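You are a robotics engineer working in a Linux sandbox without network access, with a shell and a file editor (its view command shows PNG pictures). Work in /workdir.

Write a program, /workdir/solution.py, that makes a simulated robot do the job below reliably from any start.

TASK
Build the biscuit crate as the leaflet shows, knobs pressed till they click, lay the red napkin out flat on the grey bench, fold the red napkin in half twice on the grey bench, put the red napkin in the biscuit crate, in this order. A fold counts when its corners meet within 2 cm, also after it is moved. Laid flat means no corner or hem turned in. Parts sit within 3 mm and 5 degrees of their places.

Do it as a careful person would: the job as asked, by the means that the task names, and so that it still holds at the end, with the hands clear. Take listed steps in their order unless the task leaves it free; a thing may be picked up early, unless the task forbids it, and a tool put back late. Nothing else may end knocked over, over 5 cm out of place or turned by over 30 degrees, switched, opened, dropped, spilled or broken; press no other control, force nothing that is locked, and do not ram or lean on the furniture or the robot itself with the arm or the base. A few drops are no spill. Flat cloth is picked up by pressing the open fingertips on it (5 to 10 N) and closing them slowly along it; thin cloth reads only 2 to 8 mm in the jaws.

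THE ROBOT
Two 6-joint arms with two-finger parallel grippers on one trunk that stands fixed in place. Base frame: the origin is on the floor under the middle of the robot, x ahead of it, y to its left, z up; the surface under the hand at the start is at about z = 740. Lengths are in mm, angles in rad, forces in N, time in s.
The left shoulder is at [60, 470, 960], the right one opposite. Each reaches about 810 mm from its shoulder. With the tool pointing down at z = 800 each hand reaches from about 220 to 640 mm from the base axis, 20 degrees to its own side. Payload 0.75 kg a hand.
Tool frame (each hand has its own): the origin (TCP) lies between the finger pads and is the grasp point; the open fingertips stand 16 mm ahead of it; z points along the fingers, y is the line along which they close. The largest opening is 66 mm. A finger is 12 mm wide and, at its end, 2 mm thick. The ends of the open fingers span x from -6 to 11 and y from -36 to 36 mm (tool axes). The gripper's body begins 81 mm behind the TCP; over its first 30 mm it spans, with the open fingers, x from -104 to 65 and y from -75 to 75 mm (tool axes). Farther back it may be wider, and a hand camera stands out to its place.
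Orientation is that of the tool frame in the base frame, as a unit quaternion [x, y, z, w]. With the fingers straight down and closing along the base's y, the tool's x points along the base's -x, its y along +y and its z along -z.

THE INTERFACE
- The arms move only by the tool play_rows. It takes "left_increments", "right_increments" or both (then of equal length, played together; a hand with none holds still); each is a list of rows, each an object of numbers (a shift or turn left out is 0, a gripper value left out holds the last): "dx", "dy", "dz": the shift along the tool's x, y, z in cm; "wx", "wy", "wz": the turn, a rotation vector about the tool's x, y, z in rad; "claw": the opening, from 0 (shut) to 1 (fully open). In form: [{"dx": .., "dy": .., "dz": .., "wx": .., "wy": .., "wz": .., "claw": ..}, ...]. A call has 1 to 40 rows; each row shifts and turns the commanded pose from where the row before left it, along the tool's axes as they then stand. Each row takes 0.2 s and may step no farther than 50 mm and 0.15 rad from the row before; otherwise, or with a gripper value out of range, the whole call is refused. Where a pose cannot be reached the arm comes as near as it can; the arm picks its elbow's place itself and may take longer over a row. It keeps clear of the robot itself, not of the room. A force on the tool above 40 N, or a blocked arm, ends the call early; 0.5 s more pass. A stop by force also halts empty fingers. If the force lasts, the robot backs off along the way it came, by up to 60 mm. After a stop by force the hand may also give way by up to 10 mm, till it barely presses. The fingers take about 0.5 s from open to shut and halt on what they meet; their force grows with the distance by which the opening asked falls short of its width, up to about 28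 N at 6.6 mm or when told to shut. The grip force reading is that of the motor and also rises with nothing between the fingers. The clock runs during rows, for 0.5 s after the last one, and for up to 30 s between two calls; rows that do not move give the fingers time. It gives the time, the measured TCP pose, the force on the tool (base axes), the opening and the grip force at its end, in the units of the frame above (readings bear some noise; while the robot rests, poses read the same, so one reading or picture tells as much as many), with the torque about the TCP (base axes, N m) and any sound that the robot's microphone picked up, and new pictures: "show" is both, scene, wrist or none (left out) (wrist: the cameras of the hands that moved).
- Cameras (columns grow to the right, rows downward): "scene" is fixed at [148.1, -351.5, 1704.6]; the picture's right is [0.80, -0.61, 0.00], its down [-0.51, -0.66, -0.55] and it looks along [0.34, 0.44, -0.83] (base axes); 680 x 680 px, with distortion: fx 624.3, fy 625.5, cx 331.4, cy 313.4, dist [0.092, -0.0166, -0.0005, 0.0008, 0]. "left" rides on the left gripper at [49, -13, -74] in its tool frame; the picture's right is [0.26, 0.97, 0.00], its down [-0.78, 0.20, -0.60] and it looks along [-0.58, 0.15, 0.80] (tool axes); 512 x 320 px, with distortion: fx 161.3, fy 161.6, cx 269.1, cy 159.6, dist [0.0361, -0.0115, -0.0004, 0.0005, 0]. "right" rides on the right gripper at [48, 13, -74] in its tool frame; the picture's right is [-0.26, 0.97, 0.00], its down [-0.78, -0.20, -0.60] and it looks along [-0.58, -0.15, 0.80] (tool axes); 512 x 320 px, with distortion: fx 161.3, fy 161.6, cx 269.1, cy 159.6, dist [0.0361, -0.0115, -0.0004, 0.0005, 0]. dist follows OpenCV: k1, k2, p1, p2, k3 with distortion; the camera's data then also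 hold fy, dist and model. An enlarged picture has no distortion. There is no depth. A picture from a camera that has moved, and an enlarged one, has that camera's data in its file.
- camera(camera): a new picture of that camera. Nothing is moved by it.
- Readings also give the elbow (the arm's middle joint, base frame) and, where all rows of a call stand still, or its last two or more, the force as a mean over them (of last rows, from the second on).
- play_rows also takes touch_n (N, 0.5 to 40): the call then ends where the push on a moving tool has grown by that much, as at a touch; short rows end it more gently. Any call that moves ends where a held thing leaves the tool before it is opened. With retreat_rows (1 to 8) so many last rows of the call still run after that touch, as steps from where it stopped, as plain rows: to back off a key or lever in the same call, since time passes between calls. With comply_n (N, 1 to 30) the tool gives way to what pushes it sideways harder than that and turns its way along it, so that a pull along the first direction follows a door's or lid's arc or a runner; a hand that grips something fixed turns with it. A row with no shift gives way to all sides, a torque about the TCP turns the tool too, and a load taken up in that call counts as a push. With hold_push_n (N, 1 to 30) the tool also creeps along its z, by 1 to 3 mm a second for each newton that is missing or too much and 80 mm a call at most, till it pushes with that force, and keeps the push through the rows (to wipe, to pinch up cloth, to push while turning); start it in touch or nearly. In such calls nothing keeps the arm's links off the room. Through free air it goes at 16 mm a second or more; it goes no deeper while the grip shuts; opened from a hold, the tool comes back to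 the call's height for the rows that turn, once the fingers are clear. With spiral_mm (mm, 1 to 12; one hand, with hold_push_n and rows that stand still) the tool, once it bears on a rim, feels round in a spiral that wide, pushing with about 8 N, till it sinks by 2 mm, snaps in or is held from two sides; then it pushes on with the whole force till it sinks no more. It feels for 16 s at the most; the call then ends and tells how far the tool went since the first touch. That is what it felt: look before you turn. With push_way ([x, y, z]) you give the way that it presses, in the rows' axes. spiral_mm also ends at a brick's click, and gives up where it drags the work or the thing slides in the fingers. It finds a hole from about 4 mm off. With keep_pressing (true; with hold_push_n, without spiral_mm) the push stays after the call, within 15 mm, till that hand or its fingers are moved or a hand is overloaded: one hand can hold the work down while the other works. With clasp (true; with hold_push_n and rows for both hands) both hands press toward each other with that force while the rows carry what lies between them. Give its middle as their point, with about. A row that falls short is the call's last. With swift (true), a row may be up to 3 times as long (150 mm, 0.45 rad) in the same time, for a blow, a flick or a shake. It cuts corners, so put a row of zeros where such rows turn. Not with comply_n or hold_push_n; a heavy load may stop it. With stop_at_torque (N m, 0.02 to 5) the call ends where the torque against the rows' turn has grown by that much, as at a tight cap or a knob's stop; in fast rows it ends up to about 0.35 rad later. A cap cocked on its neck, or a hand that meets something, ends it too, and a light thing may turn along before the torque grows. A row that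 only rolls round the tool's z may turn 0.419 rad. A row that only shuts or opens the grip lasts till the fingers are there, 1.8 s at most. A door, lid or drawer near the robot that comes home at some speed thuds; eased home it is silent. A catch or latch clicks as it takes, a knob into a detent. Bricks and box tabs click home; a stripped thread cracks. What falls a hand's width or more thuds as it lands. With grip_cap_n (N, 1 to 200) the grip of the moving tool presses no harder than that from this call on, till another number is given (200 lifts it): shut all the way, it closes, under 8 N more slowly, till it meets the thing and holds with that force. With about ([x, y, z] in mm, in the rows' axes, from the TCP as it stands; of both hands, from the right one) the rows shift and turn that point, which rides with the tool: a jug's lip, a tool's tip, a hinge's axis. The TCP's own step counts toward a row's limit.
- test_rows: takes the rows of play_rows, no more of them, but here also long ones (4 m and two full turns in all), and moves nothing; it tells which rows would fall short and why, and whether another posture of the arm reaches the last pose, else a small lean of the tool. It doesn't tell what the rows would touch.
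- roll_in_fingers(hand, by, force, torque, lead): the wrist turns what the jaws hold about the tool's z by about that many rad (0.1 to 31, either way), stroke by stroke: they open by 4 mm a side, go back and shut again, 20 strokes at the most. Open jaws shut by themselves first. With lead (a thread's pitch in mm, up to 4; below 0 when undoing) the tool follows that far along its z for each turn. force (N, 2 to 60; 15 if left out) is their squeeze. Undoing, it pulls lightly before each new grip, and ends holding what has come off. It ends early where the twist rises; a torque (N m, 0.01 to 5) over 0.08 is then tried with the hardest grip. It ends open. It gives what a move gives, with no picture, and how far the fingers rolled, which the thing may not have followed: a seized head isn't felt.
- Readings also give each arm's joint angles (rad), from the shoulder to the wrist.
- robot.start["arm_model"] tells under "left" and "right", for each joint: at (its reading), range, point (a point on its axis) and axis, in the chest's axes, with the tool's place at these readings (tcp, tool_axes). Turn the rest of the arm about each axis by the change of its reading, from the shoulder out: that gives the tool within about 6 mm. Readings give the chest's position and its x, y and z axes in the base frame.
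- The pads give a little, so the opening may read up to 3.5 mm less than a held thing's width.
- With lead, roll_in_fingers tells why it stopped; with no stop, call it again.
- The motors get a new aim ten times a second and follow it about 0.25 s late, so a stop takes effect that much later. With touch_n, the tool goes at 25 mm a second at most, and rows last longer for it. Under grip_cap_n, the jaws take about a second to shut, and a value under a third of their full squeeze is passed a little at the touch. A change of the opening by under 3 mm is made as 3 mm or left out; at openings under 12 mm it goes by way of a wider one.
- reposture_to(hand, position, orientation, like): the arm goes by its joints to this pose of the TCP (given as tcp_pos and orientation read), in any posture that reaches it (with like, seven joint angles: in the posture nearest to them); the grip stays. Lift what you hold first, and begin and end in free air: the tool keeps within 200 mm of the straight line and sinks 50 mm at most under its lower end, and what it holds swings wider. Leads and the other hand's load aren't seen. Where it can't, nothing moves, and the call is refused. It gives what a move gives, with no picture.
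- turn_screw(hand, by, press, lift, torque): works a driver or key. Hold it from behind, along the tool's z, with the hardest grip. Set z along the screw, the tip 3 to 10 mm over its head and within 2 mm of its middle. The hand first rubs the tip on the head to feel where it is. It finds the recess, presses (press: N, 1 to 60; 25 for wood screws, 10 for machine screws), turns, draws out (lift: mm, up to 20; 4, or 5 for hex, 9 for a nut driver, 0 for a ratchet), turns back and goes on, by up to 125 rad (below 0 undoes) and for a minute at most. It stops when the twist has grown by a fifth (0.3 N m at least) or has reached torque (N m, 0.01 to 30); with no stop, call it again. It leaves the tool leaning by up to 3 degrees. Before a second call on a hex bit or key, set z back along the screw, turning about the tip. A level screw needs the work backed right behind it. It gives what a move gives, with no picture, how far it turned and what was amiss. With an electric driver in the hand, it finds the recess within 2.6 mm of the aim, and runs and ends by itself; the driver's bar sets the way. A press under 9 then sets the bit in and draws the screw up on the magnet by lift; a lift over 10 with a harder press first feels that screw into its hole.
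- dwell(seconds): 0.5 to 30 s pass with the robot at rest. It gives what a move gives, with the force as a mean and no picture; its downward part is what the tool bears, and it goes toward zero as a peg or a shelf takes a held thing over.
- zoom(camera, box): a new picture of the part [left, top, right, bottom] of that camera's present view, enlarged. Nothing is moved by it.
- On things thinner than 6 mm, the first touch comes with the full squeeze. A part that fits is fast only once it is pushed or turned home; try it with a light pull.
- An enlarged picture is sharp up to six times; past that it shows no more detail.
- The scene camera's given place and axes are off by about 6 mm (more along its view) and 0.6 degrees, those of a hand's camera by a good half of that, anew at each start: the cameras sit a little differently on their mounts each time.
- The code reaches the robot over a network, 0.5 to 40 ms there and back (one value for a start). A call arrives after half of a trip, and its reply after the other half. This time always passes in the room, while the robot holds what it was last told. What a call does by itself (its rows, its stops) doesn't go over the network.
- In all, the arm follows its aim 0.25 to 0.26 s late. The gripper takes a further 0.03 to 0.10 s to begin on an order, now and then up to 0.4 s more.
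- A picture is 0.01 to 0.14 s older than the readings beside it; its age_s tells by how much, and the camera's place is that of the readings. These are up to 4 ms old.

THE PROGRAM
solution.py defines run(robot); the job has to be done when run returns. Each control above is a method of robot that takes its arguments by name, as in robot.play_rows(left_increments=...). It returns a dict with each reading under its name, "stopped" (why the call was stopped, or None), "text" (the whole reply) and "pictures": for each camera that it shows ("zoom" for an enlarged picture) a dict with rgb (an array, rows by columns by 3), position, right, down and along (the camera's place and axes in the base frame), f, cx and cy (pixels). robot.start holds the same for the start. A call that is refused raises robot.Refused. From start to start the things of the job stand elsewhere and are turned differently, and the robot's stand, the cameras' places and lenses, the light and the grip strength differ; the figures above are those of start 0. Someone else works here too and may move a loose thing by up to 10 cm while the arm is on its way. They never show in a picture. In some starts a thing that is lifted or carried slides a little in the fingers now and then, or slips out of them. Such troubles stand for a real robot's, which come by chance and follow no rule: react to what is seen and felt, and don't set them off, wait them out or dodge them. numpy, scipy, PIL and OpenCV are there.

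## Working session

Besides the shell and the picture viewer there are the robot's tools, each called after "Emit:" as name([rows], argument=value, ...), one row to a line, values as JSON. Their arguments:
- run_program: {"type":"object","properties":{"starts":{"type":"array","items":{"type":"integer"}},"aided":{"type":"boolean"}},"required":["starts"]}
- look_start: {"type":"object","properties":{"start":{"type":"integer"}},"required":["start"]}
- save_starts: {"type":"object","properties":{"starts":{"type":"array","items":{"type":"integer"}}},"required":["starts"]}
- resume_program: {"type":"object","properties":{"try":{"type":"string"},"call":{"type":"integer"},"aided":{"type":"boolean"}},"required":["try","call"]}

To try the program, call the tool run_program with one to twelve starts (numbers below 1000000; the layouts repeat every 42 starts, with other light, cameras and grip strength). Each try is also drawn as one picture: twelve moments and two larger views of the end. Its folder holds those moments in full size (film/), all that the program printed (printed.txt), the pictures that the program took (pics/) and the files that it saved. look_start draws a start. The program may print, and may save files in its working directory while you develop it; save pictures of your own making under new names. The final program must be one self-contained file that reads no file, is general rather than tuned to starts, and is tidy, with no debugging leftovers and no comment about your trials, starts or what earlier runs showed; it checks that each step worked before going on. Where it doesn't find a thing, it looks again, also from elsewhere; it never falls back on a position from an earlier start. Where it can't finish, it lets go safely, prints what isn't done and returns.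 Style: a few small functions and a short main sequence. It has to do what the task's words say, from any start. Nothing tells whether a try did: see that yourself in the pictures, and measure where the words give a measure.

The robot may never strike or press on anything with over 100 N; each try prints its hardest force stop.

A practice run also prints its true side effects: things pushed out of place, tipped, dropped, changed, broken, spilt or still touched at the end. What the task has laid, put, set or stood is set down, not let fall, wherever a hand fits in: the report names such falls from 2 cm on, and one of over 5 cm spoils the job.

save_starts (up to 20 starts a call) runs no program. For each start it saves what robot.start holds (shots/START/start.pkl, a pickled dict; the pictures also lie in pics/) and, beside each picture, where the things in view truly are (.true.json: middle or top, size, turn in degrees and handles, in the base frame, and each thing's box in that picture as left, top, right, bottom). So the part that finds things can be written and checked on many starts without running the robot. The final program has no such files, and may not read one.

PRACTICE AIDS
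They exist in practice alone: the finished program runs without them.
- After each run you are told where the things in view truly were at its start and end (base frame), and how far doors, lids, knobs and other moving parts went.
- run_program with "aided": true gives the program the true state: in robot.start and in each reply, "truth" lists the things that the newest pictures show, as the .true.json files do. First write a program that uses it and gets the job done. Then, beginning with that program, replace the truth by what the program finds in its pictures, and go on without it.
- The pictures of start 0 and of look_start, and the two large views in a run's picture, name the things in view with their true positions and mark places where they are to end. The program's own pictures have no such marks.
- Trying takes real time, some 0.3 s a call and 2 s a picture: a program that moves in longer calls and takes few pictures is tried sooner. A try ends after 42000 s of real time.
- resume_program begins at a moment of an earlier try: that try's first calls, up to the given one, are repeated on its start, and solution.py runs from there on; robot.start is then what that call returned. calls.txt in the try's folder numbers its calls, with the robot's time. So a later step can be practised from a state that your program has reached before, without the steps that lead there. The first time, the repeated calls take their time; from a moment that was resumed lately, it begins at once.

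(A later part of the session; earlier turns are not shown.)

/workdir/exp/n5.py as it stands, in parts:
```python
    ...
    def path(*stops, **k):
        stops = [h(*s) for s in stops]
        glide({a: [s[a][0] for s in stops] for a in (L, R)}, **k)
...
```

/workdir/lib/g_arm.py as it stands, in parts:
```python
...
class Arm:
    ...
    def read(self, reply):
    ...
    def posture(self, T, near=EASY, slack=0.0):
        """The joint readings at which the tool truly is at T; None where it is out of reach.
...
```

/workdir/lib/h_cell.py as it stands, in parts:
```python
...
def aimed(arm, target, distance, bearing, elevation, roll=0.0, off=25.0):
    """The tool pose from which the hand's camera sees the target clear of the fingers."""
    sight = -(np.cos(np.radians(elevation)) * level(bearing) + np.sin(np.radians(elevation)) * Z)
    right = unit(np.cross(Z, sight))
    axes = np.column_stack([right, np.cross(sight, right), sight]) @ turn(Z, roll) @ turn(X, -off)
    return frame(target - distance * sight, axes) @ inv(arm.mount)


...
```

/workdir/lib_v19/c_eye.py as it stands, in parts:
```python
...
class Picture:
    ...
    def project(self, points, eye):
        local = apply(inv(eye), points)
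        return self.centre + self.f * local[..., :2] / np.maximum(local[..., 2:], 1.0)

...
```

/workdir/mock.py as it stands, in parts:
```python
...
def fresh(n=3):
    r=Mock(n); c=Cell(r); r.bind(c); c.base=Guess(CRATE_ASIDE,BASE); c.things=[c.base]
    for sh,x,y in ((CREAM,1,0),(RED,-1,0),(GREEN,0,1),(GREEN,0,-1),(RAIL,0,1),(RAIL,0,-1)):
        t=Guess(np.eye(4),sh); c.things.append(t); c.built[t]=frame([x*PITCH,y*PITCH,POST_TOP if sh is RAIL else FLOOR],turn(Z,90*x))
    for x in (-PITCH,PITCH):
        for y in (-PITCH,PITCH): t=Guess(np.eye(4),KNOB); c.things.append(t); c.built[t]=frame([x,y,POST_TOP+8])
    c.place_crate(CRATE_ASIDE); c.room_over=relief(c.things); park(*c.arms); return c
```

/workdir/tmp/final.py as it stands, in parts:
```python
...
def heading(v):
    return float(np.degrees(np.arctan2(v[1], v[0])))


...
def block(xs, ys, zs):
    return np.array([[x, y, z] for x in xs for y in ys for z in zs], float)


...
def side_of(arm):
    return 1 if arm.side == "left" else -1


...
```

```bash
cd /workdir && cat lib/n_flat.py lib/dev.py exp/full.py exp/w3.py; cat mk.sh
```

```text
# ---------------------------------------------------------------- laying the napkin flat

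MIDDLE = np.array([450, 0, BENCH + 1])   # where the napkin is laid out and folded
SPAN = SIDE - 2 * DEPTH + 2              # how far apart the hands are when they hold the two ends of a hem


def by_corner(T):
    """The places on a corner's two hems where it can be taken, each with the heading into the cloth."""
    return [(apply(T, (DEPTH - 1) * hem), heading(T[:3, :3] @ inward)) for hem, inward in ((X, Y), (Y, X))]


def hardship(cell, arm, hem, inners=(1, -1)):
    return footing(cell, arm, hem[0] + (DEPTH / 2 - 7) * level(hem[1]), hem[1], DEPTH + 16, inners)[0]


def take_best(cell, offers, depth=DEPTH):
    """Of offers (cost, arm, place on the napkin's edge), takes the one that is easiest. Gives the arm, or None."""
    offers = sorted(((cost + cell.chance.uniform(0, 0.7) + 5 * sum(np.linalg.norm(hem[0] - spot) < 25 for spot in cell.missed), arm, hem)
                     for cost, arm, hem in offers), key=lambda offer: offer[0])
    rated = [(cost + hardship(cell, arm, hem), arm, hem) for cost, arm, hem in offers[:24]]
    cost, arm, hem = min(rated, key=lambda offer: offer[0], default=(np.inf, None, None))
    log('take best', cost, arm and arm.side, hem)
    if cost < 9:
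        taken = scoop(cell, {arm: hem}, depth) and got_hold(arm)
        cell.missed = [] if taken else cell.missed[-3:] + [hem[0]]
        return arm if taken else None


def corner_offers(corners, arms):
    return [(50 * max(differs - 0.13, 0), arm, hem) for differs, T in corners for hem in by_corner(T) for arm in arms]


def rim_offers(look, arms, away_from):
    """Places on the napkin's outline: the cheapest are those on a hem, far from a given point."""
    rim = look.rim()
    far = np.array([np.linalg.norm(point - away_from) for point, _, _ in rim])
    return [(4.5 - 2 * hemlike + (far.max() - d) / 30, arm, (point, inward)) for (point, inward, hemlike), d in zip(rim, far) for arm in arms]


def side_offers(look, tail, arm):
    """Places on the outline of the trailed napkin, about a third of a hem's length from its end."""
    for point, inward, hemlike in look.rim():
        far = np.linalg.norm(point - tail)
        if 80 < far < 150:
            yield abs(far - 112) / 25 + 4 * (1 - hemlike), arm, (point, inward)


def trail(arm, start, end, twist=0.0):
    """Lifts the napkin till it hangs free from one hand, and lowers it on a slope from one place to another,
    so that its lowest corner lies open behind."""
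    start, end, now = np.r_[start, BENCH], np.r_[end, BENCH], stance_of(arm)
    x, y, facing = min(now[0], 590), now[1], now[5] + 90 * arm.inner
    stops = [x, max(y, -400), BENCH + 200], [x, max(y, -380), BENCH + 445], [x, max(y, min(start[1], -190)), BENCH + 445]
    stances = [holding(arm, stop, facing) for stop in stops]
    arm.inner, inward = -side_of(arm), heading(start - end) + twist
    glide({arm: stances + [holding(arm, start + 445 * Z, inward)]}, 22, 5)
    nap(arm.robot, 'hung')
    glide({arm: [holding(arm, start + k * (end - start) + up * Z, inward) for k, up in ((0.25, 385), (0.6, 270), (1, 120))]})


def put_aside(cell):
    """Sees to it that the napkin is out of the crate's way, at the far right of the bench."""
    for _ in range(8):
        look = find_napkin(cell, (480, -270))
        nap(cell.robot, 'aside')
        log('in lane', np.sum(look.points[:, 0] < 535) * DOT ** 2, look.area)
        if np.sum(look.points[:, 0] < 535) * DOT ** 2 < 300:
            return
        arm = take_best(cell, corner_offers(look.corners(), [cell.right]) + rim_offers(look, [cell.right], look.points.mean(0)))
        if arm:
            trail(arm, (632, -215), (640, -410))
            let_go(arm)
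    raise Failed("the napkin is in the crate's way")


def abreast(cell):
    """How each hand's inner finger has to point for the hands to stand side by side without twisting what they hold."""
    turned = wrap(90 - heading(stance_of(cell.left) - stance_of(cell.right)))
    return {arm: np.clip(stance_of(arm)[5] + turned + 44 * side_of(arm), -146, 146) - 44 * side_of(arm) + 90 * arm.inner for arm in cell.arms}


def hands_apart(cell):
    return np.linalg.norm((stance_of(cell.left) - stance_of(cell.right))[:3])


def draw_out(cell, span, unsure=None):
    """Hangs the napkin from both hands in front of the bench, and draws it on to the bench over the edge, which wipes it open.
    A hand that may have either hem of its corner is turned toward the other hand."""
    inwards = {arm: -75 * side_of(arm) if arm is unsure else inward for arm, inward in abreast(cell).items()}
    route = lambda *stops: {arm: [holding(arm, [x, side_of(arm) * span / 2, BENCH + up], inward) for x, up in stops] for arm, inward in inwards.items()}
    log('lay out', span, [round(wrap(v)) for v in inwards.values()])
    back_off(cell.arms, 130)
    glide(route((380, 345), (210, 345)), 24, 2)
    nap(cell.robot, 'hang2')
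    glide(route((210, 150), (260, 80)), 18)
    glide(route((400, 45), (540, 34), (602, 24)))


def lay_out(cell, span=SPAN, unsure=None):
    draw_out(cell, span, unsure)
    roll_out(cell.arms, 0, 24, 32)


def by_the_tail(cell, other):
    """With the hem beside the opposite corner in the other hand, the napkin hangs with a neighbouring corner lowest.
    Drawn out, it shows that corner, and the other hand takes it. False if no corner lies open there."""
    log('span')
    draw_out(cell, min(hands_apart(cell) + 8, 300))
    nap(cell.robot, 'tri')
    let_go(other)
    for _ in range(2):
        look = look_over(cell, other, (400, 0))
        apex = look.points[np.argmin(look.points[:, 0])]
        near = [(differs, T) for differs, T in look.corners() if T[0, 3] < min(apex[0] + 45, 450)]
        log('apex', apex, [(round(d, 2), T[:2, 3].round()) for d, T in near])
        if take_best(cell, corner_offers(near, [other]) + (rim_offers(look, [other], apex + 400 * X) if apex[0] < 410 else [])):
            return True
    return False


def next_corner(cell, holder):
    """With one corner in a hand, trails the napkin over the bench and gets a neighbouring corner into the other hand.
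    Where the first hand turns out to hold no corner, the other takes over by the trailing end. Gives the hand that was first, or None."""
    for _ in range(7):
        other, side = cell.other(holder), side_of(holder)
        park(other)
        trail(holder, (320, -150 * side), (575, 205 * side), cell.chance.uniform(-40, 40))
        nap(cell.robot, 'kite')
        look, head = look_over(cell, other, (420, -20 * side), 210), stance_of(holder)[:3] * [1, 1, 0] + BENCH * Z
        if look.area < 0.1 * SIDE ** 2 or np.linalg.norm(look.points - head, axis=1).min() > 130:
            break
        tail = look.points[np.argmax((look.points - head) @ [-0.6, -0.8 * side, 0])]
        length, corners = np.linalg.norm(tail - head), [(c, np.linalg.norm(c[1][:3, 3] - head)) for c in look.corners()]
        flanks = [c for c, far in corners if c[0] < 0.165 and 170 < far < min(length - 70, 275)]
        log('KITE', length, tail, [(round(c[0], 2), round(far)) for c, far in corners], 'flanks', len(flanks), 'hems', 1)
        if length <= 335:
            offers = corner_offers([c for c, far in corners if far > 170], [other]) + rim_offers(look, [other], head + 100 * Z)
            if not any(take_best(cell, offers) for _ in range(2)):
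                break
            let_go(holder)
            holder = other
        elif take_best(cell, corner_offers(flanks, [other])) or take_best(cell, side_offers(look, tail, other)) and by_the_tail(cell, other):
            return holder
    let_go(holder)


def pluck_up(cell, look, floor=0.0):
    """Pinches the napkin somewhere well inside its outline. Gives the arm, or None."""
    inside = MAP[cv2.erode(np.uint8(look.mask), disc(22)) > 0]
    spot = cell.chance.choice(inside if len(inside) else look.points)
    arm = cell.left if spot[1] > 0 else cell.right
    return arm if pluck(cell, arm, spot, floor) and got_hold(arm) else None


def hem_hold(cell, arm, inner, look, corners, end, toward, inward):
    """Where a hand takes a hem by one end: next to a corner that lies open, or else well away from it.
    Gives a cost, whether it is next to the corner, and the place."""
    outline = look.outline()
    ways = [(4.0, False, (outline[np.argmin(np.linalg.norm(outline - end - 80 * unit(toward - end), axis=1))], inward))]
    for differs, T in corners:
        if np.linalg.norm(T[:3, 3] - end) < 50 and abs(wrap(heading(T[:, 0]) - inward, 90)) < 25:
            ways += [(25 * max(differs - 0.12, 0) + abs(wrap(hold[1] - inward)) / 90, True, hold) for hold in by_corner(T)]
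    return min(((cost + hardship(cell, arm, hold, [inner]), at_corner, hold) for cost, at_corner, hold in ways), key=lambda way: way[0])


def lay_anew(cell, look):
    """Takes a napkin that lies fairly open by its near or its far hem, and lays it out again."""
    box, corners, offers = look.box(), look.corners(), []
    for ends, inners in itertools.product((box[[3, 0]], box[[2, 1]]), ((-1, 1), (1, 1), (-1, -1))):
        inward = heading(box.mean(0) - ends.mean(0))
        costs, at_corners, holds = zip(*(hem_hold(cell, arm, inner, look, corners, *pair, inward)
                                         for arm, inner, pair in zip(cell.arms, inners, (ends, ends[::-1]))))
        if np.linalg.norm(holds[0][0] - holds[1][0]) > (218 if sum(inners) else 166):
            offers.append((sum(costs) + cell.chance.uniform(0, 2), all(at_corners), holds, inners))
    cost, by_corners, holds, inners = min(offers, key=lambda offer: offer[0], default=(np.inf, False, None, None))
    log('take hem', cost, by_corners, holds, inners, [round(o[0], 1) for o in offers], [(round(d, 2), T[:2, 3].round()) for d, T in corners])
    if cost < 16 and scoop(cell, dict(zip(cell.arms, holds)), inners=dict(zip(cell.arms, inners))) and got_hold(*cell.arms):
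        lay_out(cell, SPAN if by_corners else hands_apart(cell) + 6)


def open_up(cell, look):
    """Gets two neighbouring corners of a crumpled or folded napkin into the hands, and lays it out."""
    holder = take_best(cell, corner_offers(look.corners(), cell.arms) + rim_offers(look, cell.arms, look.points.mean(0)))
    holder = holder or pluck_up(cell, look)
    holder = holder and next_corner(cell, holder)
    if holder:
        lay_out(cell, unsure=holder)


def in_place(corners):
    """Whether the napkin lies about square to the robot, where both hands can take it by the middle."""
    return np.all(np.abs(corners.mean(0) - MIDDLE)[:2] < 40) and abs(heading(corners[1] - corners[0])) < 14


def smooth(cell, corners):
    """Strokes the corners of the open napkin down, two at a time."""
    for pair in (corners[[3, 0]], corners[[2, 1]]):
        stances = {}
        for arm, corner in zip(cell.arms, pair):
            _, stance, arm.inner = footing(cell, arm, corner, heading(corners.mean(0) - corner), 0)
            stances.update({} if stance is None else {arm: stance})
        if stances:
            stroke(stances)


def lay_flat(cell):
    """Works on the napkin, however it lies, till it is flat. Gives its corners."""
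    near = (520, -150)
    while cell.has_time():
        look, near = find_napkin(cell, near), MIDDLE
        nap(cell.robot, 'round')
        if len(look.squares()) > 61 and in_place(look.box()):
            lies_flat(look) #D
            smooth(cell, look.box())
            look = find_napkin(cell, MIDDLE)
            nap(cell.robot, 'smooth')
            if lies_flat(look) and in_place(look.box()):
                checkpoint(cell, 'flat')
                return look.box()
        cell.layings = (cell.layings + 1) % 6 if look.area > 0.62 * SIDE ** 2 else 0
        (lay_anew if cell.layings else open_up)(cell, look)
    raise Failed("the napkin is not laid flat")


import time, pickle, os
np.set_printoptions(precision=1, suppress=True, linewidth=200)
LOG = open('log.txt', 'w')
CLOCK = [0.0, 0]; SEEN = {}
def log(*a):
    print('%4.0f #%d' % tuple(CLOCK), *['%.2f' % x if isinstance(x, float) else x for x in a], file=LOG); LOG.flush()
class Spy:
    def __init__(s, robot): s.r = robot; s.start = robot.start; s.Refused = robot.Refused
    def __getattr__(s, n):
        f = getattr(s.r, n)
        def g(**k):
            CLOCK[1] += 1
            r = f(**k)
            if 'clock' in r: CLOCK[0] = r['clock']
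            if P.get('jaws') and 'left_width' in r: log('      jaws', n, {a: b for a, b in k.items() if 'incr' not in a and n == 'play_rows'}, [np.round([row['claw'] * 66 for row in v if 'claw' in row][-2:], 1).tolist() for a, v in k.items() if 'incr' in a], r['left_width'], r['left_grasp_force'], '|', r['right_width'], r['right_grasp_force'])
            for name in {t['name'] for t in r.get('truth', [])}:
                for c in [np.array(t['centre']) for t in r['truth'] if t['name'] == name and 'centre' in t and 'napkin' not in name]:
                    old = SEEN.setdefault(name, [])
                    if all(np.linalg.norm(c - o) > 12 for o in old):
                        old.append(c)
                        if c[2] < 800 and CLOCK[1] > 8: log('   TRUTH', name, c)
            if r.get('stopped'): log('   STOP', n, r['stopped'][:150])
            for l in r.get('text', '').split('\n'):
                if 'out of reach' in l: log('   SHORT', l[:200])
            for l in r.get('text', '').split('\n'):
                if 'sound' in l or 'hear' in l: log('   SOUND', l[:150])
            return r
        return g
def rep(a, tag=''):
    g = gap(a.goal, a.pose)
    log(tag, a.side[0], 'p', a.pose[:3, 3], 'err', g[:3], np.degrees(g[3:]), 'F', a.force, 'w', a.width)
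def truths(robot, cam='scene'):
    return robot.camera(camera=cam).get('truth', [])
def truth(robot, name, cam='scene'):
    return [t for t in truths(robot, cam) if t['name'] == name]
def true_frame(t,z=740,dyaw=90):
    return frame([*t['centre'][:2],z],turn(Z,t['yaw']+dyaw))
def deg(g): return np.r_[g[:3], np.degrees(g[3:])]
def draw(name, views, things, others=()):
    ims=[]
    for pic, eye in views:
        im = pic.rgb.copy()
        for t in things:
            pts,px,n,free=visible_edges(t,list(things)+[o for o in others if o not in things],pic,eye.T,False)
            for p,f in zip(px,free):
                x,y=p.astype(int); im[y:y+2,x:x+2]=(0,255,255) if f else (0,0,255)
        k=400/im.shape[0]
        ims.append(cv2.resize(im,None,fx=k,fy=k,interpolation=cv2.INTER_AREA if k<1 else cv2.INTER_CUBIC))
    cv2.imwrite('v%04d_%s.jpg' % (CLOCK[1], name), np.hstack(ims)[..., ::-1])
def checkpoint(cell, name):
    import copy
    r = cell.robot
    for o in (cell, cell.scene, *cell.arms, *[a.camera for a in cell.arms]): o.robot = None
    shapes = {id(globals()[n]): n for n in ('BASE', 'RAIL', 'RED', 'CREAM', 'GREEN', 'KNOB', 'RACK')}
    state = dict(call=CLOCK[1], end=cell.bench_end, scene_eye=cell.scene_eye, things=[(t.T, shapes[id(t.shape)], cell.built.get(t)) for t in cell.things],
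                 arms=[{k: v for k, v in a.__dict__.items() if k not in ('camera', 'robot', 'holding')} for a in cell.arms], start=r.start)
    for o in (cell, cell.scene, *cell.arms, *[a.camera for a in cell.arms]): o.robot = r
    pickle.dump(state, open('%s%d.pkl' % (name, CLOCK[1]), 'wb')); log('CHECKPOINT', name)
def restore(robot, path, call=None):
    state = pickle.load(open(path, 'rb')); now = robot.start
    robot.start = state['start']; CLOCK[1] = call or state['call']
    cell = Cell(robot); cell.scene_eye = state['scene_eye']; cell.bench_end = state.get('end', -np.inf)
    for a, d in zip(cell.arms, state['arms']): a.__dict__.update(d)
    if call:
        now = robot.dwell(seconds=0.5)
        for a in cell.arms:
            a.read(now); a.goal, a.q, a.aim, a.at, a.trim = a.pose, a.joints, a.told(a.joints), a.joints, np.zeros(6)
    for T, n, place in state['things']:
        t = Guess(T, globals()[n]); cell.things.append(t)
        if place is not None: cell.built[t] = place
        if n == 'BASE': cell.base = t
        if n == 'RACK': cell.rack = t
    return cell
def draw_look(look, middle, half, name='look', marks=()):
    h = half * 1.15; n = 330 if half > 120 else 200
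    xs = middle[0] + np.linspace(h, -h, n); ys = middle[1] + np.linspace(h, -h, n)
    P = np.stack(np.broadcast_arrays(xs[:, None], ys[None, :], 741.), -1)
    im = cv2.remap(look.picture.rgb, (look.picture.project(P, look.eye) - 0.5).astype(np.float32), None, cv2.INTER_LINEAR)
    px = lambda p: (int((middle[1] + h - p[1]) * (n - 1) / (2 * h)), int((middle[0] + h - p[0]) * (n - 1) / (2 * h)))
    for T in marks:
        if np.ndim(T) == 1: cv2.circle(im, px(T), 3, (0, 0, 255), 1)
        else:
            for d in (X, Y): cv2.line(im, px(T[:3, 3]), px(apply(T, 30 * d)), (0, 0, 255), 1)
    cv2.imwrite(('v%04d_%s.jpg' if half > 120 or PEEK[0] else 'h%04d_%s.jpg') % (CLOCK[1], name), im[..., ::-1])
    p = look.picture
    if not marks: pickle.dump(dict(rgb=p.rgb, f=p.f, centre=p.centre, eye=look.eye, white=p.white, middle=middle, half=half), open('v%04d_%s.pkl' % (CLOCK[1], name), 'wb'))
def snap(arm, at, tag, half=55):
    pic = arm.camera.shoot(arm.camera.box_round(np.asarray(at) + block([-half, half], [-half, half], [0, 25]), arm.eye(arm.joints), 0))
    cv2.imwrite('p%04d_%s.jpg' % (CLOCK[1], tag), pic.rgb[..., ::-1])
ORACLE = [None]
def gaps(robot, tag, layers=0, cam='scene'):
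    t = nap(robot, tag, cam); ORACLE[0] = None
    if t:
        C = np.array(t['own_corners']); C[:, 2] = np.maximum(C[:, 2], 740)
        g = [round(float(np.linalg.norm(C[i] - C[j]))) for i, j in ((0, 1), (0, 2), (0, 3), (1, 2), (1, 3), (2, 3))]
        log('      gaps', tag, g)
        if layers > 1 and P.get('oracle'): ORACLE[0] = (sorted(g)[1] if layers == 2 else max(g)) <= P['oracle']
def nap(robot, tag='', cam='scene'):
    if 'truth' not in robot.start: return
    r = robot.camera(camera=cam)
    if tag in ('hang2', 'end') or tag[:1] == '!': cv2.imwrite('v%04d_s_%s.jpg' % (CLOCK[1], tag), np.asarray(r['pictures'][cam]['rgb'])[..., ::-1])
    for t in r.get('truth', []):
        if 'napkin' in t['name']:
            log('   NAP', tag, np.array(t['own_corners']).astype(int).tolist(), t['lies_open'], t['top_z']); return t
PEEK = [False]; P = {}
def peek(arms, tag, half=40):
    if PEEK[0]:
        for a in arms: snap(a, stance_of(a)[:3] - 8 * Z, tag + a.side[0], half); rep(a, '    ' + tag)
def next_params():
    import json
    todo = json.load(open('/workdir/tmp/params.json')); json.dump(todo[1:], open('/workdir/tmp/params.json', 'w'))
    P.update(todo[0]); log('PARAMS', todo[0])
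def zoomed(cell, at, tag, half=200):
    pic = cell.scene.shoot(cell.scene.box_round(np.asarray(at) + block([-half, half], [-half, half], [0]), cell.scene_eye, 0))
    cv2.imwrite('p%04d_%s.jpg' % (CLOCK[1], tag), pic.rgb[..., ::-1])
def trace(cell, tag):
    F = cell.base.T @ frame(FLOOR * Z, turn(Z, 45)); arm = cell.right
    t = nap(cell.robot, tag, 'left')
    if t: log('TRACE', apply(inv(F), (arm.pose @ TIPS)[:3, 3]).round(), apply(inv(F), np.array(t['own_corners']))[[3, 0, 1, 2]].round().astype(int).tolist())
    if PEEK[0]: snap(cell.left, apply(F, [60, 0, 60]), tag, 130)


PATIENCE = 2000.0; P['oracle'] = 24; PEEK[0] = False
_build = build_crate
def build_crate(cell):
    try: _build(cell)
    except (Failed, cell.robot.Refused) as e:
        log('BUILD FAILED', e); print('BUILD FAILED', e); free_hands(cell)
def peeking(f):
    def g(*a):
        PEEK[0] = True
        try: return f(*a)
        finally: PEEK[0] = False
    return g
lay_double, fold_again, press_fold, put_in = map(peeking, (lay_double, fold_again, press_fold, put_in))
_tidy = tidy_in_crate
def tidy_in_crate(cell):
    peeking(_tidy)(cell)
    log('STOWED'); print('stowed', CLOCK)
    if CLOCK[0] < PATIENCE - 450: raise Failed('once more')


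def run(robot):
    robot = Spy(robot); next_params()
    cell = restore(robot, '/workdir/runs/' + P['from'], P.get('call')); L, R = cell.arms
    cell.room_over = relief(cell.things)
    try:
        exec(open("/workdir/exp/" + P["do"]).read(), {**globals(), **locals()})
    except Failed as e:
        log('FAILED', e); print('FAILED', e)
#!/bin/bash
# usage: mk.sh exp-file
cd /workdir; cat lib/[a-z]_*.py lib/dev.py "$@" > solution.py; python3 -c "import ast;ast.parse(open('solution.py').read())"
```

```bash
cd /workdir && cat lib/g_arm.py && cat mock.py && cat tmp/k50.py | head -40
```

```text
# ---------------------------------------------------------------- arms

UPPER, FOREARM, HAND, ELBOW_OFFSET = 305.85, 300.0, 199.8, 0.196
FLANGE = np.array([[0.0, 0, 1], [0, 1, 0], [-1, 0, 0]])
LIMITS = np.array([[-2.9, 2.9], [-1.7, 1.19], [0.5, 2.9], [-2.9, 2.9], [-1.65, 2.05], [-2.9, 2.9]])
SLACK = 10.0
EASY = np.array([0, 0, 0, 0, 1.0, 0])
STIFFNESS = np.array([200, 200, 200, 60, 60, 60]) * 1e3      # N mm / rad
HAND_BOXES = (((-26, 26), (-79, 79), (-98, -70)), ((20, 69), (-35, 35), (-95, -64)),      # the hand's body in tool axes, with a margin
              ((-122, -22), (-28, 28), (-140, -88)), ((-45, 45), (-45, 45), (-250, -98)))
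HAND_CORNERS = np.vstack([block(*box) for box in HAND_BOXES])
HAND_BALLS = np.array([[-87, 0, -116, 41], [-2, -26, -75, 62], [-2, 26, -75, 62], [41, 0, -86, 36], [0, 0, -172, 53]])


def links(q):
    """Elbow, wrist and tool pose at the joint angles q, from the shoulder."""
    waist = rotation(q[0] * Z)
    fore = waist @ rotation((q[1] + q[2] - np.pi / 2) * Y) @ rotation(q[3] * X)
    R = fore @ rotation(q[4] * Y) @ rotation(q[5] * X) @ FLANGE
    elbow = UPPER * waist @ [np.sin(q[1] + ELBOW_OFFSET), 0, np.cos(q[1] + ELBOW_OFFSET)]
    wrist = elbow + FOREARM * fore[:, 0]
    return elbow, wrist, frame(wrist + HAND * R[:, 2], R)


def angles(T, near):
    """Joint angles for a tool pose (from the shoulder), the wrist's as near as can be to `near`."""
    w = T[:3, 3] - HAND * T[:3, 2]
    span = np.linalg.norm(w)
    bend = np.arccos(np.clip((span ** 2 - UPPER ** 2 - FOREARM ** 2) / (2 * UPPER * FOREARM), -1, 1))
    q = [np.arctan2(w[1], w[0]),
         np.arccos(w[2] / span) - np.arctan2(FOREARM * np.sin(bend), UPPER + FOREARM * np.cos(bend)) - ELBOW_OFFSET,
         bend + ELBOW_OFFSET]
    rest = (rotation(q[0] * Z) @ rotation((q[1] + q[2] - np.pi / 2) * Y)).T @ T[:3, :3] @ FLANGE.T
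    a, b, c = np.arctan2(rest[1, 0], -rest[2, 0]), np.arccos(np.clip(rest[0, 0], -1, 1)), np.arctan2(rest[0, 1], rest[0, 2])
    wrists = [near[3:] + wrap(np.array(v) - near[3:], 2 * np.pi) for v in ((a, b, c), (a + np.pi, -b, c + np.pi))]
    return np.r_[q, min(wrists, key=lambda v: np.abs(v - near[3:]) @ [1, 1, 0.3])]


def off_trunk(q):
    """How far the hand, as balls (middle and radius), stays from the trunk and from the foot of its arm."""
    x, y, z = apply(links(q)[2], HAND_BALLS[:, :3]).T
    outside = (x - 109, z + 135), (np.hypot(x, y) - 103, z + 81), (np.hypot(x, y) - 74, z + 37)
    return (np.linalg.norm(np.maximum(outside, 0), axis=1) - HAND_BALLS[:, 3]).min()


def between_hands(A, B):
    """How far two hands, as balls, stay from each other."""
    a, b = (apply(T, HAND_BALLS[:, :3]) for T in (A, B))
    return (np.linalg.norm(a[:, None] - b, axis=-1) - HAND_BALLS[:, 3] - HAND_BALLS[:, 3:]).min()


def lags(q):
    """How far friction and weight hold each joint back while its reading rises, and while it falls."""
    lifting = 0.65 + 0.004 * np.hypot(*links(q)[1][:2])
    return np.radians([[-0.12, 0.25, 0.0, -0.15, -0.25, -0.15], [0.12, lifting, 0.7, 0.15, 0.25, 0.15]])


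def line(start, *stops, step=25.0):
    """Poses along straight lines from the start through the stops."""
    path = [start]
    for T in stops:
        A, d = path[-1], gap(path[-1], T)
        n = int(np.ceil(max(np.linalg.norm(d[:3]) / step, np.linalg.norm(d[3:]) / min(0.1, step / 150), 0.5)))
        path += [nudged(A, d * (i + 1) / n) for i in range(n)]
    return path[1:]


def stop_in(reply):
    """Why a call ended early, if it did."""
    return reply["stopped"] or ("out of reach" if "out of reach" in reply["text"] else None)


class Arm:
    """One arm. pose is where the tool truly is, goal where it was last sent, aim what the motors were told for that."""

    def __init__(self, robot, side):
        self.robot, self.side, self.camera = robot, side, Camera(robot, side)
        self.signs = np.array([-1, 1, 1, -1, 1, -1]) if side == "left" else np.ones(6)
        self.shoulder = np.add(robot.start["chest position"], robot.start["arm_model"][side]["point"][1])
        self.errors = np.zeros(15)       # of the joints' zeros, of the shoulder's place, and of the camera's mount
        self.sightings, self.clicks = [], 0
        self.read(robot.start)
        self.goal, self.q, self.aim, self.way = self.pose, self.joints, self.told(self.joints), np.ones(6)
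        self.at, self.trim = self.joints, np.zeros(6)
        self.inner = 1                   # which finger, by the tool's y, is on the side of the cloth that the hand holds
        self.wall = 618.0                # the room's left wall lies beyond this
        self.mount = inv(self.aim) @ self.camera.first.eye

    def read(self, reply):
        get = lambda name: np.array(reply[f"{self.side}_{name}"], float)
        told = frame(get("tcp_pos") - self.shoulder, Rotation.from_quat(get("orientation")).as_matrix())
        self.joints = angles(told, np.delete(get("joint angles"), 2) * self.signs)
        self.width, self.squeeze = float(get("width")), float(get("grasp_force"))
        self.force = get("wrist_force") #D
        self.stopped, self.clock = stop_in(reply), reply["clock"]
        self.clicks += any(line.startswith("heard") and ("snap" in line or "click" in line) for line in reply["text"].splitlines())

    @property
    def pose(self):
        return self.forward(self.joints, self.errors)

    def bones(self, q):
        """Points along the upper arm, the forearm and the hand."""
        elbow, wrist, tool = links(q)
        return np.linspace([0 * Z, elbow, wrist], [elbow, wrist, tool[:3, 3]], 16, axis=1) + self.shoulder

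    def told(self, q):
        return shifted(links(q)[2], self.shoulder)

    def forward(self, q, errors):
        return shifted(links(q + errors[:6])[2], self.shoulder + errors[6:9])

    def posture(self, T, near=EASY, slack=0.0):
        """The joint readings at which the tool truly is at T; None where it is out of reach.
        Plans keep a margin, of which a move may use some (slack, mm) for its corrections."""
        q = angles(shifted(T, -self.shoulder - self.errors[6:9]), near) - self.errors[:6]
        x, y, z = apply(T, HAND_CORNERS).T
        by_shelf, by_leaflet = (x > 550) & (y < -540 - slack), (y > -190) & (z < 1020) & (x > 655 + slack + 0.45 * (z - BENCH))
        clear = y.max() < self.wall + slack and not np.any(by_shelf | by_leaflet)
        within = np.all(np.abs(q - LIMITS.mean(1)) < np.ptp(LIMITS, axis=1) / 2 + 0.012 * slack)
        return q if clear and within and (x.min() > 220 or off_trunk(q) > 6 - 2 * slack) else None

    def postures(self, path, q, slack=0.0):
        """The joint readings along a path that begins next to q; None where the arm cannot follow it."""
        found = [q]
        for T in path:
            found.append(self.posture(T, found[-1], slack))
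            if found[-1] is None or np.abs(found[-1] - found[-2]).max() > 0.6:
                return None
        return found[1:]

    # the camera on the hand

    def joints_of(self, picture):
        return angles(shifted(picture.eye @ inv(self.mount), -self.shoulder), self.joints)

    def eye(self, q, errors=None):
        errors = self.errors if errors is None else errors
        return self.forward(q, errors) @ nudged(self.mount, errors[9:])

    def learn(self, q, eye):
        """Takes in where the camera was found to be at these joint readings."""
        noise = eye.doubt + np.diag(np.repeat([0.3, 0.001], 3)) ** 2
        self.sightings.append((q, eye.T, np.linalg.cholesky(np.linalg.inv(noise)).T))
        self.work_out_errors()

    def work_out_errors(self):
        usual = np.r_[np.radians([1, 0.7, 0.7, 3, 3, 3]), 5, 5, 3, 4, 4, 4, np.radians([0.35] * 3)]
        misses = lambda x: np.concatenate([x] + [w @ gap(self.eye(q, x * usual), T) for q, T, w in self.sightings])
        self.errors = least_squares(misses, self.errors / usual, loss="soft_l1", f_scale=3).x * usual
        self.goal = self.forward(self.q, self.errors)

    # moving

    def aim_for(self, q, lead=True):
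        """What to tell the motors for these readings."""
        if lead:
            moves = np.abs(q - self.at) > 0.0015
            self.way, self.at = np.where(moves, np.sign(q - self.at), self.way), np.where(moves, q, self.at)
        self.q = q
        return self.told(q - np.where(self.way > 0, *lags(q)) + self.trim)

    def aims(self, path, lead):
        postures = self.postures(path, self.q, SLACK)
        if postures is None:
            raise Failed(f"the {self.side} arm cannot reach {path[-1][:3, 3].round()}")
        return [self.aim] + [self.aim_for(q, lead) for q in postures]

    def took(self, reply, path, aims):
        """Notes a reply. After a stop the aim is about where the tool is."""
        self.read(reply)
        self.goal, self.aim = path[-1], aims[-1]
        if self.stopped:
            self.goal, self.q, self.aim, self.trim = self.pose, self.joints, self.told(self.joints - lags(self.joints).mean(0)), np.zeros(6)
        self.at = np.where(np.abs(self.joints - self.at) > 0.009, self.joints, self.at)

    def play(self, path, width=None, lead=True, **options):
        return play({self: path}, width, lead, **options)

    def move(self, *stops, step=25.0, rest=0, **options):
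        path = line(self.goal, *stops, step=step)
        return self.play(path + path[-1:] * rest, **options)

    def grip(self, width, rows=3, **options):
        self.play([self.goal] * rows, width, **options)

    def settle(self):
        """Reads the arm anew, and from now on allows for what its joints have fallen short by."""
        self.read(self.robot.dwell(seconds=0.5))
        self.trim += 0.5 * np.clip(self.q - self.joints, -0.008, 0.008)

    def relax(self, rows=2):
        """Stops pushing on whatever the tool touches."""
        self.play(line(self.goal, self.pose, step=6) + [self.pose] * rows, lead=False)

    def leaning(self, force):
        """The aim at which the tool, which rests on something, pushes on it with this force."""
        slopes = np.array([gap(links(self.q)[2], links(self.q + 1e-4 * d)[2])[:3] / 1e-4 for d in np.eye(6)])
        self.trim = slopes @ force / STIFFNESS
        return self.aim_for(self.q, False)

    def lean_on(self, force):
        aims = [self.aim] + line(self.aim, self.leaning(force), step=2.5)
        return send({self: [self.goal]}, {self: aims + aims[-1:]})

    def rise(self, height, step=25.0):
        """Goes straight up as far as the arm can, and the rest of the way by raising its upper arm."""
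        path = [self.goal] + line(self.goal, shifted(self.goal, max(height - self.goal[2, 3], 0) * Z), step=step)
        while len(path) > 1 and self.postures(path, self.q, SLACK) is None:
            path.pop()
        q = (self.postures(path, self.q, SLACK) or [self.q])[-1]
        while path[-1][2, 3] < height - 3 and q[1] > LIMITS[1, 0]:
            q = q - [0, step / 600, 0, 0, 0, 0]
            path.append(self.forward(q, self.errors))
        self.play(path[1:] or path)

    def off_wall(self, T, q):
        """A pose next to T with room for the hand to turn, and its posture; None if T has that room."""
        short = max(T[1, 3], (T[:3, 3] - HAND * T[:3, 2])[1]) + 135 - self.wall
        postures = self.postures(line(T, shifted(T, -short * Y)), q) if short > 0 else None
        return postures and (shifted(T, -short * Y), postures[-1])

    def swing(self, T, q=None):
        """Goes to T by the joints, through free air."""
        q = self.posture(T) if q is None else q
        if q is None:
            raise Failed(f"the {self.side} arm cannot reach {T[:3, 3].round()}")
        leaving, coming = self.off_wall(self.goal, self.q), self.off_wall(T, q)
        if leaving:
            self.move(leaving[0])
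        self.reposture(*(coming or (T, q)))
        if coming:
            self.move(T)

    def raised(self, q):
        """The present posture and another, with the upper arm raised so far that no part of the hand dips on the way between them."""
        ends = np.array([self.q, q])
        tips = np.array([apply(self.told(end), TIP * Z)[2] for end in ends])
        floor = min(*tips, BENCH + 165) - 18
        for _ in range(10):
            lowest = min(apply(self.told(between), np.vstack([HAND_CORNERS, TIP * Z]))[:, 2].min() for between in np.linspace(*ends, 9))
            higher = ends - np.outer(tips < floor + 90, [0, 0.025, 0, 0, 0, 0])
            if lowest > floor or any(self.posture(self.forward(end, self.errors), end, SLACK) is None for end in higher):
                break
            ends = higher
        return ends

    def reposture(self, T, q):
        """One move by the joints. Where the robot finds no way at once, the wrist is turned high over the bench."""
        first, last = self.raised(q)
        if (first - self.q).any() or (last - q).any(): log('   raised', self.side, 100 * (self.q - first)[1], 100 * (q - last)[1]) #D
        high = lambda posture: np.r_[0.6 * self.signs[0], -0.1, 1.9, posture[3:]]
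        self.by_rows(first)
        if not (self.by_joints(last) or self.by_joints(high(first)) and self.by_rows(high(last)) and self.by_joints(last)):
            raise Failed(f"the {self.side} arm finds no way to {T[:3, 3].round()}")
        if not self.stopped:
            self.by_rows(q)

    def by_rows(self, q):
        count = int(np.ceil(np.abs(q - self.q) @ [20, 20, 15, 6, 9, 4]))
        return not count or self.play([self.forward(between, self.errors) for between in np.linspace(self.q, q, count + 1)[1:]])

    def by_joints(self, q):
        before, self.trim = (self.q, self.at, self.way), np.zeros(6)
        T, aim = self.forward(q, self.errors), self.aim_for(q)
        try:
            self.took(self.robot.reposture_to(
                hand=self.side, position=aim[:3, 3].tolist(), orientation=Rotation.from_matrix(aim[:3, :3]).as_quat().tolist(),
                like=np.insert(q * self.signs, 2, 0).tolist()), [T], [aim])
        except self.robot.Refused as reason:
            log('   REFUSED swing', self.side, self.joints, q, str(reason)[:90])
            self.q, self.at, self.way = before
            return False
        return True


def play(paths, width=None, lead=True, **options):
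    """Plays a path for one arm, or equally long ones for both. True if it ran to its end."""
    return send(paths, {arm: arm.aims(path, lead) for arm, path in paths.items()}, width, **options)


def send(paths, aims, width=None, jaws=None, **options):
    count = len(next(iter(aims.values()))) - 1
    rows = {arm: [] for arm in paths}
    for i, opening in enumerate(np.broadcast_to(width, count)):
        steps = {arm: gap(poses[i], poses[i + 1]) for arm, poses in aims.items()}
        parts = int(max(max(np.linalg.norm(d[:3]) / 48, np.linalg.norm(d[3:]) / 0.145) for d in steps.values())) + 1
        for (arm, d), k in itertools.product(steps.items(), range(parts)):
            axes = nudged(aims[arm][i], d * k / parts)[:3, :3]
            row = dict(zip(("dx", "dy", "dz", "wx", "wy", "wz"), (np.r_[d[:3] @ axes / 10, d[3:] @ axes] / parts).round(7).tolist()))
            rows[arm].append(row if opening is None or jaws is not None and arm not in jaws else dict(row, claw=float(opening) / OPENING))
    first = next(iter(paths))
    for i in range(0, len(rows[first]), 40):
        reply = first.robot.play_rows(**{arm.side + "_increments": rows[arm][i:i + 40] for arm in paths}, **options)
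        if stop_in(reply):
            break
    for arm, path in paths.items():
        arm.took(reply, path, aims[arm])
    return not stop_in(reply)
exec(open('lk.py').read())
P={}; ORACLE=[None]; CLOCK=[0,0]
for _n in ('draw','draw_look','rep','nap','gaps','peek','snap','checkpoint'): globals()[_n]=lambda *a,**k:None
deg=lambda g: np.r_[g[:3], np.degrees(g[3:])]
class Mock:
    class Refused(Exception): pass
    def __init__(s, n=3):
        s.start=pickle.load(open(f'shots/{n}/start.pkl','rb')); s.t=0.0; s.w={'left':66.,'right':66.}
    def bind(s, cell): s.cell=cell; s.T={a.side:a.aim.copy() for a in cell.arms}
    def reply(s):
        r=dict(stopped=None,text='',clock=s.t)
        for a in s.cell.arms:
            T=s.T[a.side]; q=angles(shifted(T,-a.shoulder),a.q)+lags(a.q).mean(0); T=a.told(q)
            r.update({a.side+'_tcp_pos':T[:3,3],a.side+'_orientation':Rotation.from_matrix(T[:3,:3]).as_quat(),a.side+'_joint angles':np.insert(q*a.signs,2,0),a.side+'_width':s.w[a.side],a.side+'_grasp_force':1.5,a.side+'_wrist_force':[0,0,0]})
        return r
    def play_rows(s,**k):
        for side in s.T:
            for row in k.get(side+'_increments',[]):
                s.T[side]=s.T[side]@frame(10*np.array([row['dx'],row['dy'],row['dz']]),rotation([row['wx'],row['wy'],row['wz']]))
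                assert 0<=row.get('claw',0)<=1
                s.w[side]=row.get('claw',s.w[side]/66)*66 or 5
        if between_hands(*s.T.values())<3: print("HANDS CLOSE", between_hands(*s.T.values()))
        s.t+=0.5+0.2*max(len(v) for a,v in k.items() if 'incr' in a); return s.reply()
    def reposture_to(s,hand,position,orientation,like): s.T[hand]=frame(position,Rotation.from_quat(orientation).as_matrix()); s.t+=2; return s.reply()
    def dwell(s,seconds): s.t+=seconds; return s.reply()
def fresh(n=3):
    r=Mock(n); c=Cell(r); r.bind(c); c.base=Guess(CRATE_ASIDE,BASE); c.things=[c.base]
    for sh,x,y in ((CREAM,1,0),(RED,-1,0),(GREEN,0,1),(GREEN,0,-1),(RAIL,0,1),(RAIL,0,-1)):
        t=Guess(np.eye(4),sh); c.things.append(t); c.built[t]=frame([x*PITCH,y*PITCH,POST_TOP if sh is RAIL else FLOOR],turn(Z,90*x))
    for x in (-PITCH,PITCH):
        for y in (-PITCH,PITCH): t=Guess(np.eye(4),KNOB); c.things.append(t); c.built[t]=frame([x,y,POST_TOP+8])
    c.place_crate(CRATE_ASIDE); c.room_over=relief(c.things); park(*c.arms); return c
import sys; sys.path.insert(0,'/workdir')
exec(open('mock.py').read())
def rest(path):
    state=pickle.load(open(path,'rb')); r=Mock(); r.start=state['start']; cell=Cell(r); cell.scene_eye=state['scene_eye']
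    for a,d in zip(cell.arms,state['arms']): a.__dict__.update(d)
    r.bind(cell)
    for T,n,place in state['things']:
        t=Guess(T,globals()[n]); cell.things.append(t)
        if place is not None: cell.built[t]=place
        if n=='BASE': cell.base=t
        if n=='RACK': cell.rack=t
    return cell
```

```bash
cd /workdir && cat lib/c_eye.py && cat > tmp/t60.py <<'E'
import sys; sys.path.insert(0,'/workdir')
exec(open('mock.py').read())
c=fresh(); L,R=c.arms
pic=L.camera.first
target=np.array([450,0,740.])
C=target+block([-185,185],[-185,185],[0])
for arm in c.arms:
  print(arm.side)
  for dist in (400,480,560,640):
    for bearing in (90,105,120,heading(arm.shoulder-target)*side_of(arm)):
        for el in (75,65,55):
          for off in (25,):
            T=aimed(arm,target,dist,bearing*side_of(arm),el,0,off)
            q=arm.posture(T)
            if q is None: continue
            px=arm.camera.first.project(C,T@arm.mount)
            print(dist,round(bearing),el,off,T[:3,3].round(),px.round().astype(int).tolist())
E
python3 tmp/t60.py
```

```text
# ---------------------------------------------------------------- cameras

def ramp(values, low, high):
    return np.clip((values - low) / (high - low), 0, 1)


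class Picture:
    """A picture and the pose of its camera (eye: x to the right, y down, z along the view)."""

    def __init__(self, data, white=(1.0, 1.0, 1.0)):
        self.rgb = np.asarray(data["rgb"])
        self.white = white #D
        self.f, self.centre = float(data["f"]), np.array([data["cx"], data["cy"]], float)
        axes = np.column_stack([data["right"], data["down"], data["along"]])
        self.eye = frame(data["position"], Rotation.from_matrix(axes).as_matrix())
        self.size = np.array(self.rgb.shape[1::-1])
        self.smooth = cv2.GaussianBlur(self.rgb.astype(np.float32), (0, 0), 0.8)
        logs = np.log(self.smooth / np.float32(white) + 4)
        self.redness, self.warmth = logs[..., 0] - logs[..., 1], logs[..., 0] - logs[..., 2]
        self.known = {}

    def likeness(self, colour):
        """For each pixel, from 0 to 1, how much it looks like a part of this colour."""
        if colour not in self.known:
            red, warm, light = self.redness, self.warmth, self.smooth.max(2)
            self.known[colour] = {
                "red": lambda: ramp(red, 0.35, 0.6) * ramp(warm - red, 0.35, 0.2),
                "pink": lambda: ramp(red, 0.06, 0.14) * ramp(warm - red, 0.3, 0.2),
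                "green": lambda: ramp(-red, 0.12, 0.3),
                "wood": lambda: ramp(warm, 0.12, 0.28) * ramp(red, 0.45, 0.33) * ramp(red, -0.05, 0.0),
                "cream": lambda: ramp(warm, 0.04, 0.12) * ramp(warm, 0.5, 0.32) * ramp(red, 0.17, 0.09) * ramp(red, -0.1, -0.04),
                "brown": lambda: ramp(red, 0.17, 0.28) * ramp(red, 0.75, 0.6) * ramp(warm - red, 0.03, 0.1),
                "robot": lambda: ramp(light, 70, 45) * ramp(np.abs(warm) + np.abs(red), 0.3, 0.15),
            }[colour]().astype(np.float32)
        return self.known[colour]

    def project(self, points, eye):
        local = apply(inv(eye), points)
        return self.centre + self.f * local[..., :2] / np.maximum(local[..., 2:], 1.0)

    def rays(self, pixels, eye):
        flat = (np.asarray(pixels, float) - self.centre) / self.f
        return unit(np.concatenate([flat, np.ones_like(flat[..., :1])], -1)) @ eye[:3, :3].T

    def on_level(self, pixels, eye, height):
        """Where the rays through the pixels meet a level plane."""
        rays = self.rays(pixels, eye)
        return eye[:3, 3] + rays * ((height - eye[2, 3]) / np.minimum(rays[..., 2:], -1e-3))

    def bench_colour(self):
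        """The colour cast: the commonest hue on the grey bench."""
        grid = np.mgrid[:self.size[0]:4, :self.size[1]:4].reshape(2, -1).T
        colours = self.smooth[grid[:, 1], grid[:, 0]]
        on_bench = np.all(np.abs(self.on_level(grid, self.eye, BENCH)[:, :2] - [620, 50]) < [360, 520], axis=1)
        casts = (colours / (colours[:, 1:2] + 1))[on_bench & (colours.min(1) > 60) & (colours.max(1) < 250)]
        alike = np.abs(casts[::7, None] - casts).max(2) < 0.04
        return np.median(casts[alike[alike.sum(1).argmax()]], axis=0)


class Camera:
    """One of the three cameras; it takes enlarged pictures, which have no distortion."""

    def __init__(self, robot, name):
        data = robot.start["pictures"][name]
        self.robot, self.name, self.dist = robot, name, data.get("dist", [0, 0])
        self.first = Picture(data)
        self.white = self.first.bench_colour()

    def shoot(self, box=None):
        box = (0, 0, *self.first.size) if box is None else box
        return Picture(self.robot.zoom(camera=self.name, box=[int(v) for v in box])["pictures"]["zoom"], self.white)

    def box_round(self, points, eye, margin=0.15):
        """The box in the camera's view, of the view's own shape, that holds the points."""
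        local, size = apply(inv(eye), points), self.first.size
        flat = local[:, :2] / np.maximum(local[:, 2:], 1.0)
        r2 = np.minimum((flat ** 2).sum(1, keepdims=True), 4)
        pixels = self.first.centre + self.first.f * flat * (1 + self.dist[0] * r2 + self.dist[1] * r2 ** 2)
        pixels = np.clip(pixels, 0, size)
        half = np.clip((np.ptp(pixels, axis=0) / size).max() * (1 + 2 * margin), 1 / 6.5, 1) * size / 2
        middle = np.clip((pixels.min(0) + pixels.max(0)) / 2, half, size - half)
        return np.r_[middle - half, middle + half].round()
left
400 90 65 25 [ 450.  104. 1043.] [[210, 144], [134, -51], [328, 144], [404, -51]]
400 90 55 25 [ 450.  155. 1020.] [[212, 136], [122, -49], [326, 136], [417, -49]]
400 105 65 25 [ 423.  100. 1043.] [[190, 130], [157, -109], [308, 153], [408, 4]]
400 105 55 25 [ 410.  149. 1020.] [[192, 124], [142, -114], [307, 144], [416, 8]]
400 120 65 25 [ 398.   90. 1043.] [[171, 111], [204, -157], [289, 158], [400, 49]]
400 120 55 25 [ 373.  134. 1020.] [[172, 108], [193, -172], [288, 148], [403, 52]]
400 130 65 25 [ 384.   80. 1043.] [[159, 95], [245, -173], [276, 159], [391, 73]]
400 130 55 25 [ 351.  119. 1020.] [[160, 94], [241, -193], [276, 149], [392, 74]]
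480 90 65 25 [ 450.  137. 1115.] [[217, 136], [167, -17], [321, 136], [371, -17]]
480 90 55 25 [ 450.  201. 1086.] [[219, 130], [161, -14], [319, 130], [378, -14]]
480 105 65 25 [ 415.  133. 1115.] [[201, 124], [188, -55], [304, 144], [378, 21]]
480 105 55 25 [ 398.  194. 1086.] [[202, 119], [181, -54], [303, 137], [383, 25]]
480 120 65 25 [ 381.  119. 1115.] [[185, 107], [224, -84], [286, 149], [375, 56]]
480 120 55 25 [ 350.  174. 1086.] [[187, 104], [219, -86], [286, 141], [377, 58]]
480 130 65 25 [ 362.  106. 1115.] [[176, 93], [253, -94], [275, 151], [370, 75]]
480 130 55 25 [ 322.  154. 1086.] [[177, 92], [250, -97], [275, 142], [371, 76]]
560 90 55 25 [ 450.  246. 1151.] [[224, 125], [183, 7], [314, 125], [355, 7]]
560 105 65 25 [ 406.  165. 1188.] [[209, 119], [206, -25], [300, 138], [359, 33]]
560 105 55 25 [ 386.  238. 1151.] [[210, 115], [201, -22], [299, 131], [362, 36]]
560 120 65 25 [ 365.  148. 1188.] [[196, 104], [234, -45], [285, 143], [359, 60]]
560 120 55 25 [ 327.  213. 1151.] [[197, 102], [231, -43], [284, 135], [360, 62]]
560 130 65 25 [ 341.  132. 1188.] [[189, 92], [256, -52], [275, 144], [355, 76]]
560 130 55 25 [ 293.  190. 1151.] [[190, 91], [255, -50], [274, 136], [355, 77]]
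640 105 55 25 [ 375.  282. 1217.] [[216, 112], [214, -2], [296, 127], [347, 44]]
640 120 55 25 [ 304.  253. 1217.] [[205, 100], [239, -18], [283, 131], [347, 65]]
640 130 55 25 [ 263.  225. 1217.] [[199, 90], [258, -23], [274, 132], [344, 78]]
right
400 90 65 25 [ 450. -103. 1043.] [[404, -51], [328, 144], [134, -51], [210, 144]]
400 90 55 25 [ 450. -154. 1020.] [[417, -49], [326, 136], [122, -49], [212, 136]]
400 105 65 25 [ 423. -100. 1043.] [[381, -109], [348, 130], [130, 4], [230, 153]]
400 105 55 25 [ 410. -149. 1020.] [[396, -114], [346, 124], [122, 8], [231, 144]]
400 120 65 25 [ 398.  -90. 1043.] [[334, -157], [367, 111], [138, 49], [249, 158]]
400 120 55 25 [ 373. -134. 1020.] [[345, -172], [366, 108], [135, 52], [250, 148]]
400 130 65 25 [ 384.  -80. 1043.] [[293, -173], [379, 95], [147, 73], [262, 159]]
400 130 55 25 [ 351. -119. 1020.] [[298, -193], [379, 94], [146, 74], [262, 149]]
480 90 65 25 [ 450. -137. 1115.] [[371, -17], [321, 136], [167, -17], [217, 136]]
480 90 55 25 [ 450. -200. 1086.] [[378, -14], [319, 130], [161, -14], [219, 130]]
480 105 65 25 [ 414. -133. 1115.] [[350, -55], [337, 124], [160, 21], [234, 144]]
480 105 55 25 [ 398. -193. 1086.] [[357, -54], [336, 119], [156, 25], [236, 137]]
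480 120 65 25 [ 381. -119. 1115.] [[314, -84], [353, 107], [163, 56], [252, 149]]
480 120 55 25 [ 350. -173. 1086.] [[320, -86], [352, 104], [161, 58], [252, 141]]
480 130 65 25 [ 362. -106. 1115.] [[286, -94], [362, 93], [168, 75], [263, 151]]
480 130 55 25 [ 322. -154. 1086.] [[288, -97], [361, 92], [168, 76], [263, 142]]
560 90 55 25 [ 450. -246. 1151.] [[355, 7], [314, 125], [183, 7], [224, 125]]
560 105 65 25 [ 406. -165. 1188.] [[332, -25], [329, 119], [179, 33], [238, 138]]
560 105 55 25 [ 386. -238. 1151.] [[337, -22], [328, 115], [176, 36], [239, 131]]
560 120 65 25 [ 364. -148. 1188.] [[304, -45], [342, 104], [180, 60], [254, 143]]
560 120 55 25 [ 327. -213. 1151.] [[307, -43], [341, 102], [178, 62], [254, 135]]
560 130 65 25 [ 341. -132. 1188.] [[282, -52], [349, 92], [183, 76], [264, 144]]
560 130 55 25 [ 293. -189. 1151.] [[283, -50], [349, 91], [183, 77], [264, 136]]
640 105 55 25 [ 374. -282. 1217.] [[324, -2], [322, 112], [191, 44], [242, 127]]
640 120 55 25 [ 304. -253. 1217.] [[299, -18], [333, 100], [191, 65], [255, 131]]
640 130 55 25 [ 263. -225. 1217.] [[280, -23], [339, 90], [194, 78], [264, 132]]
```

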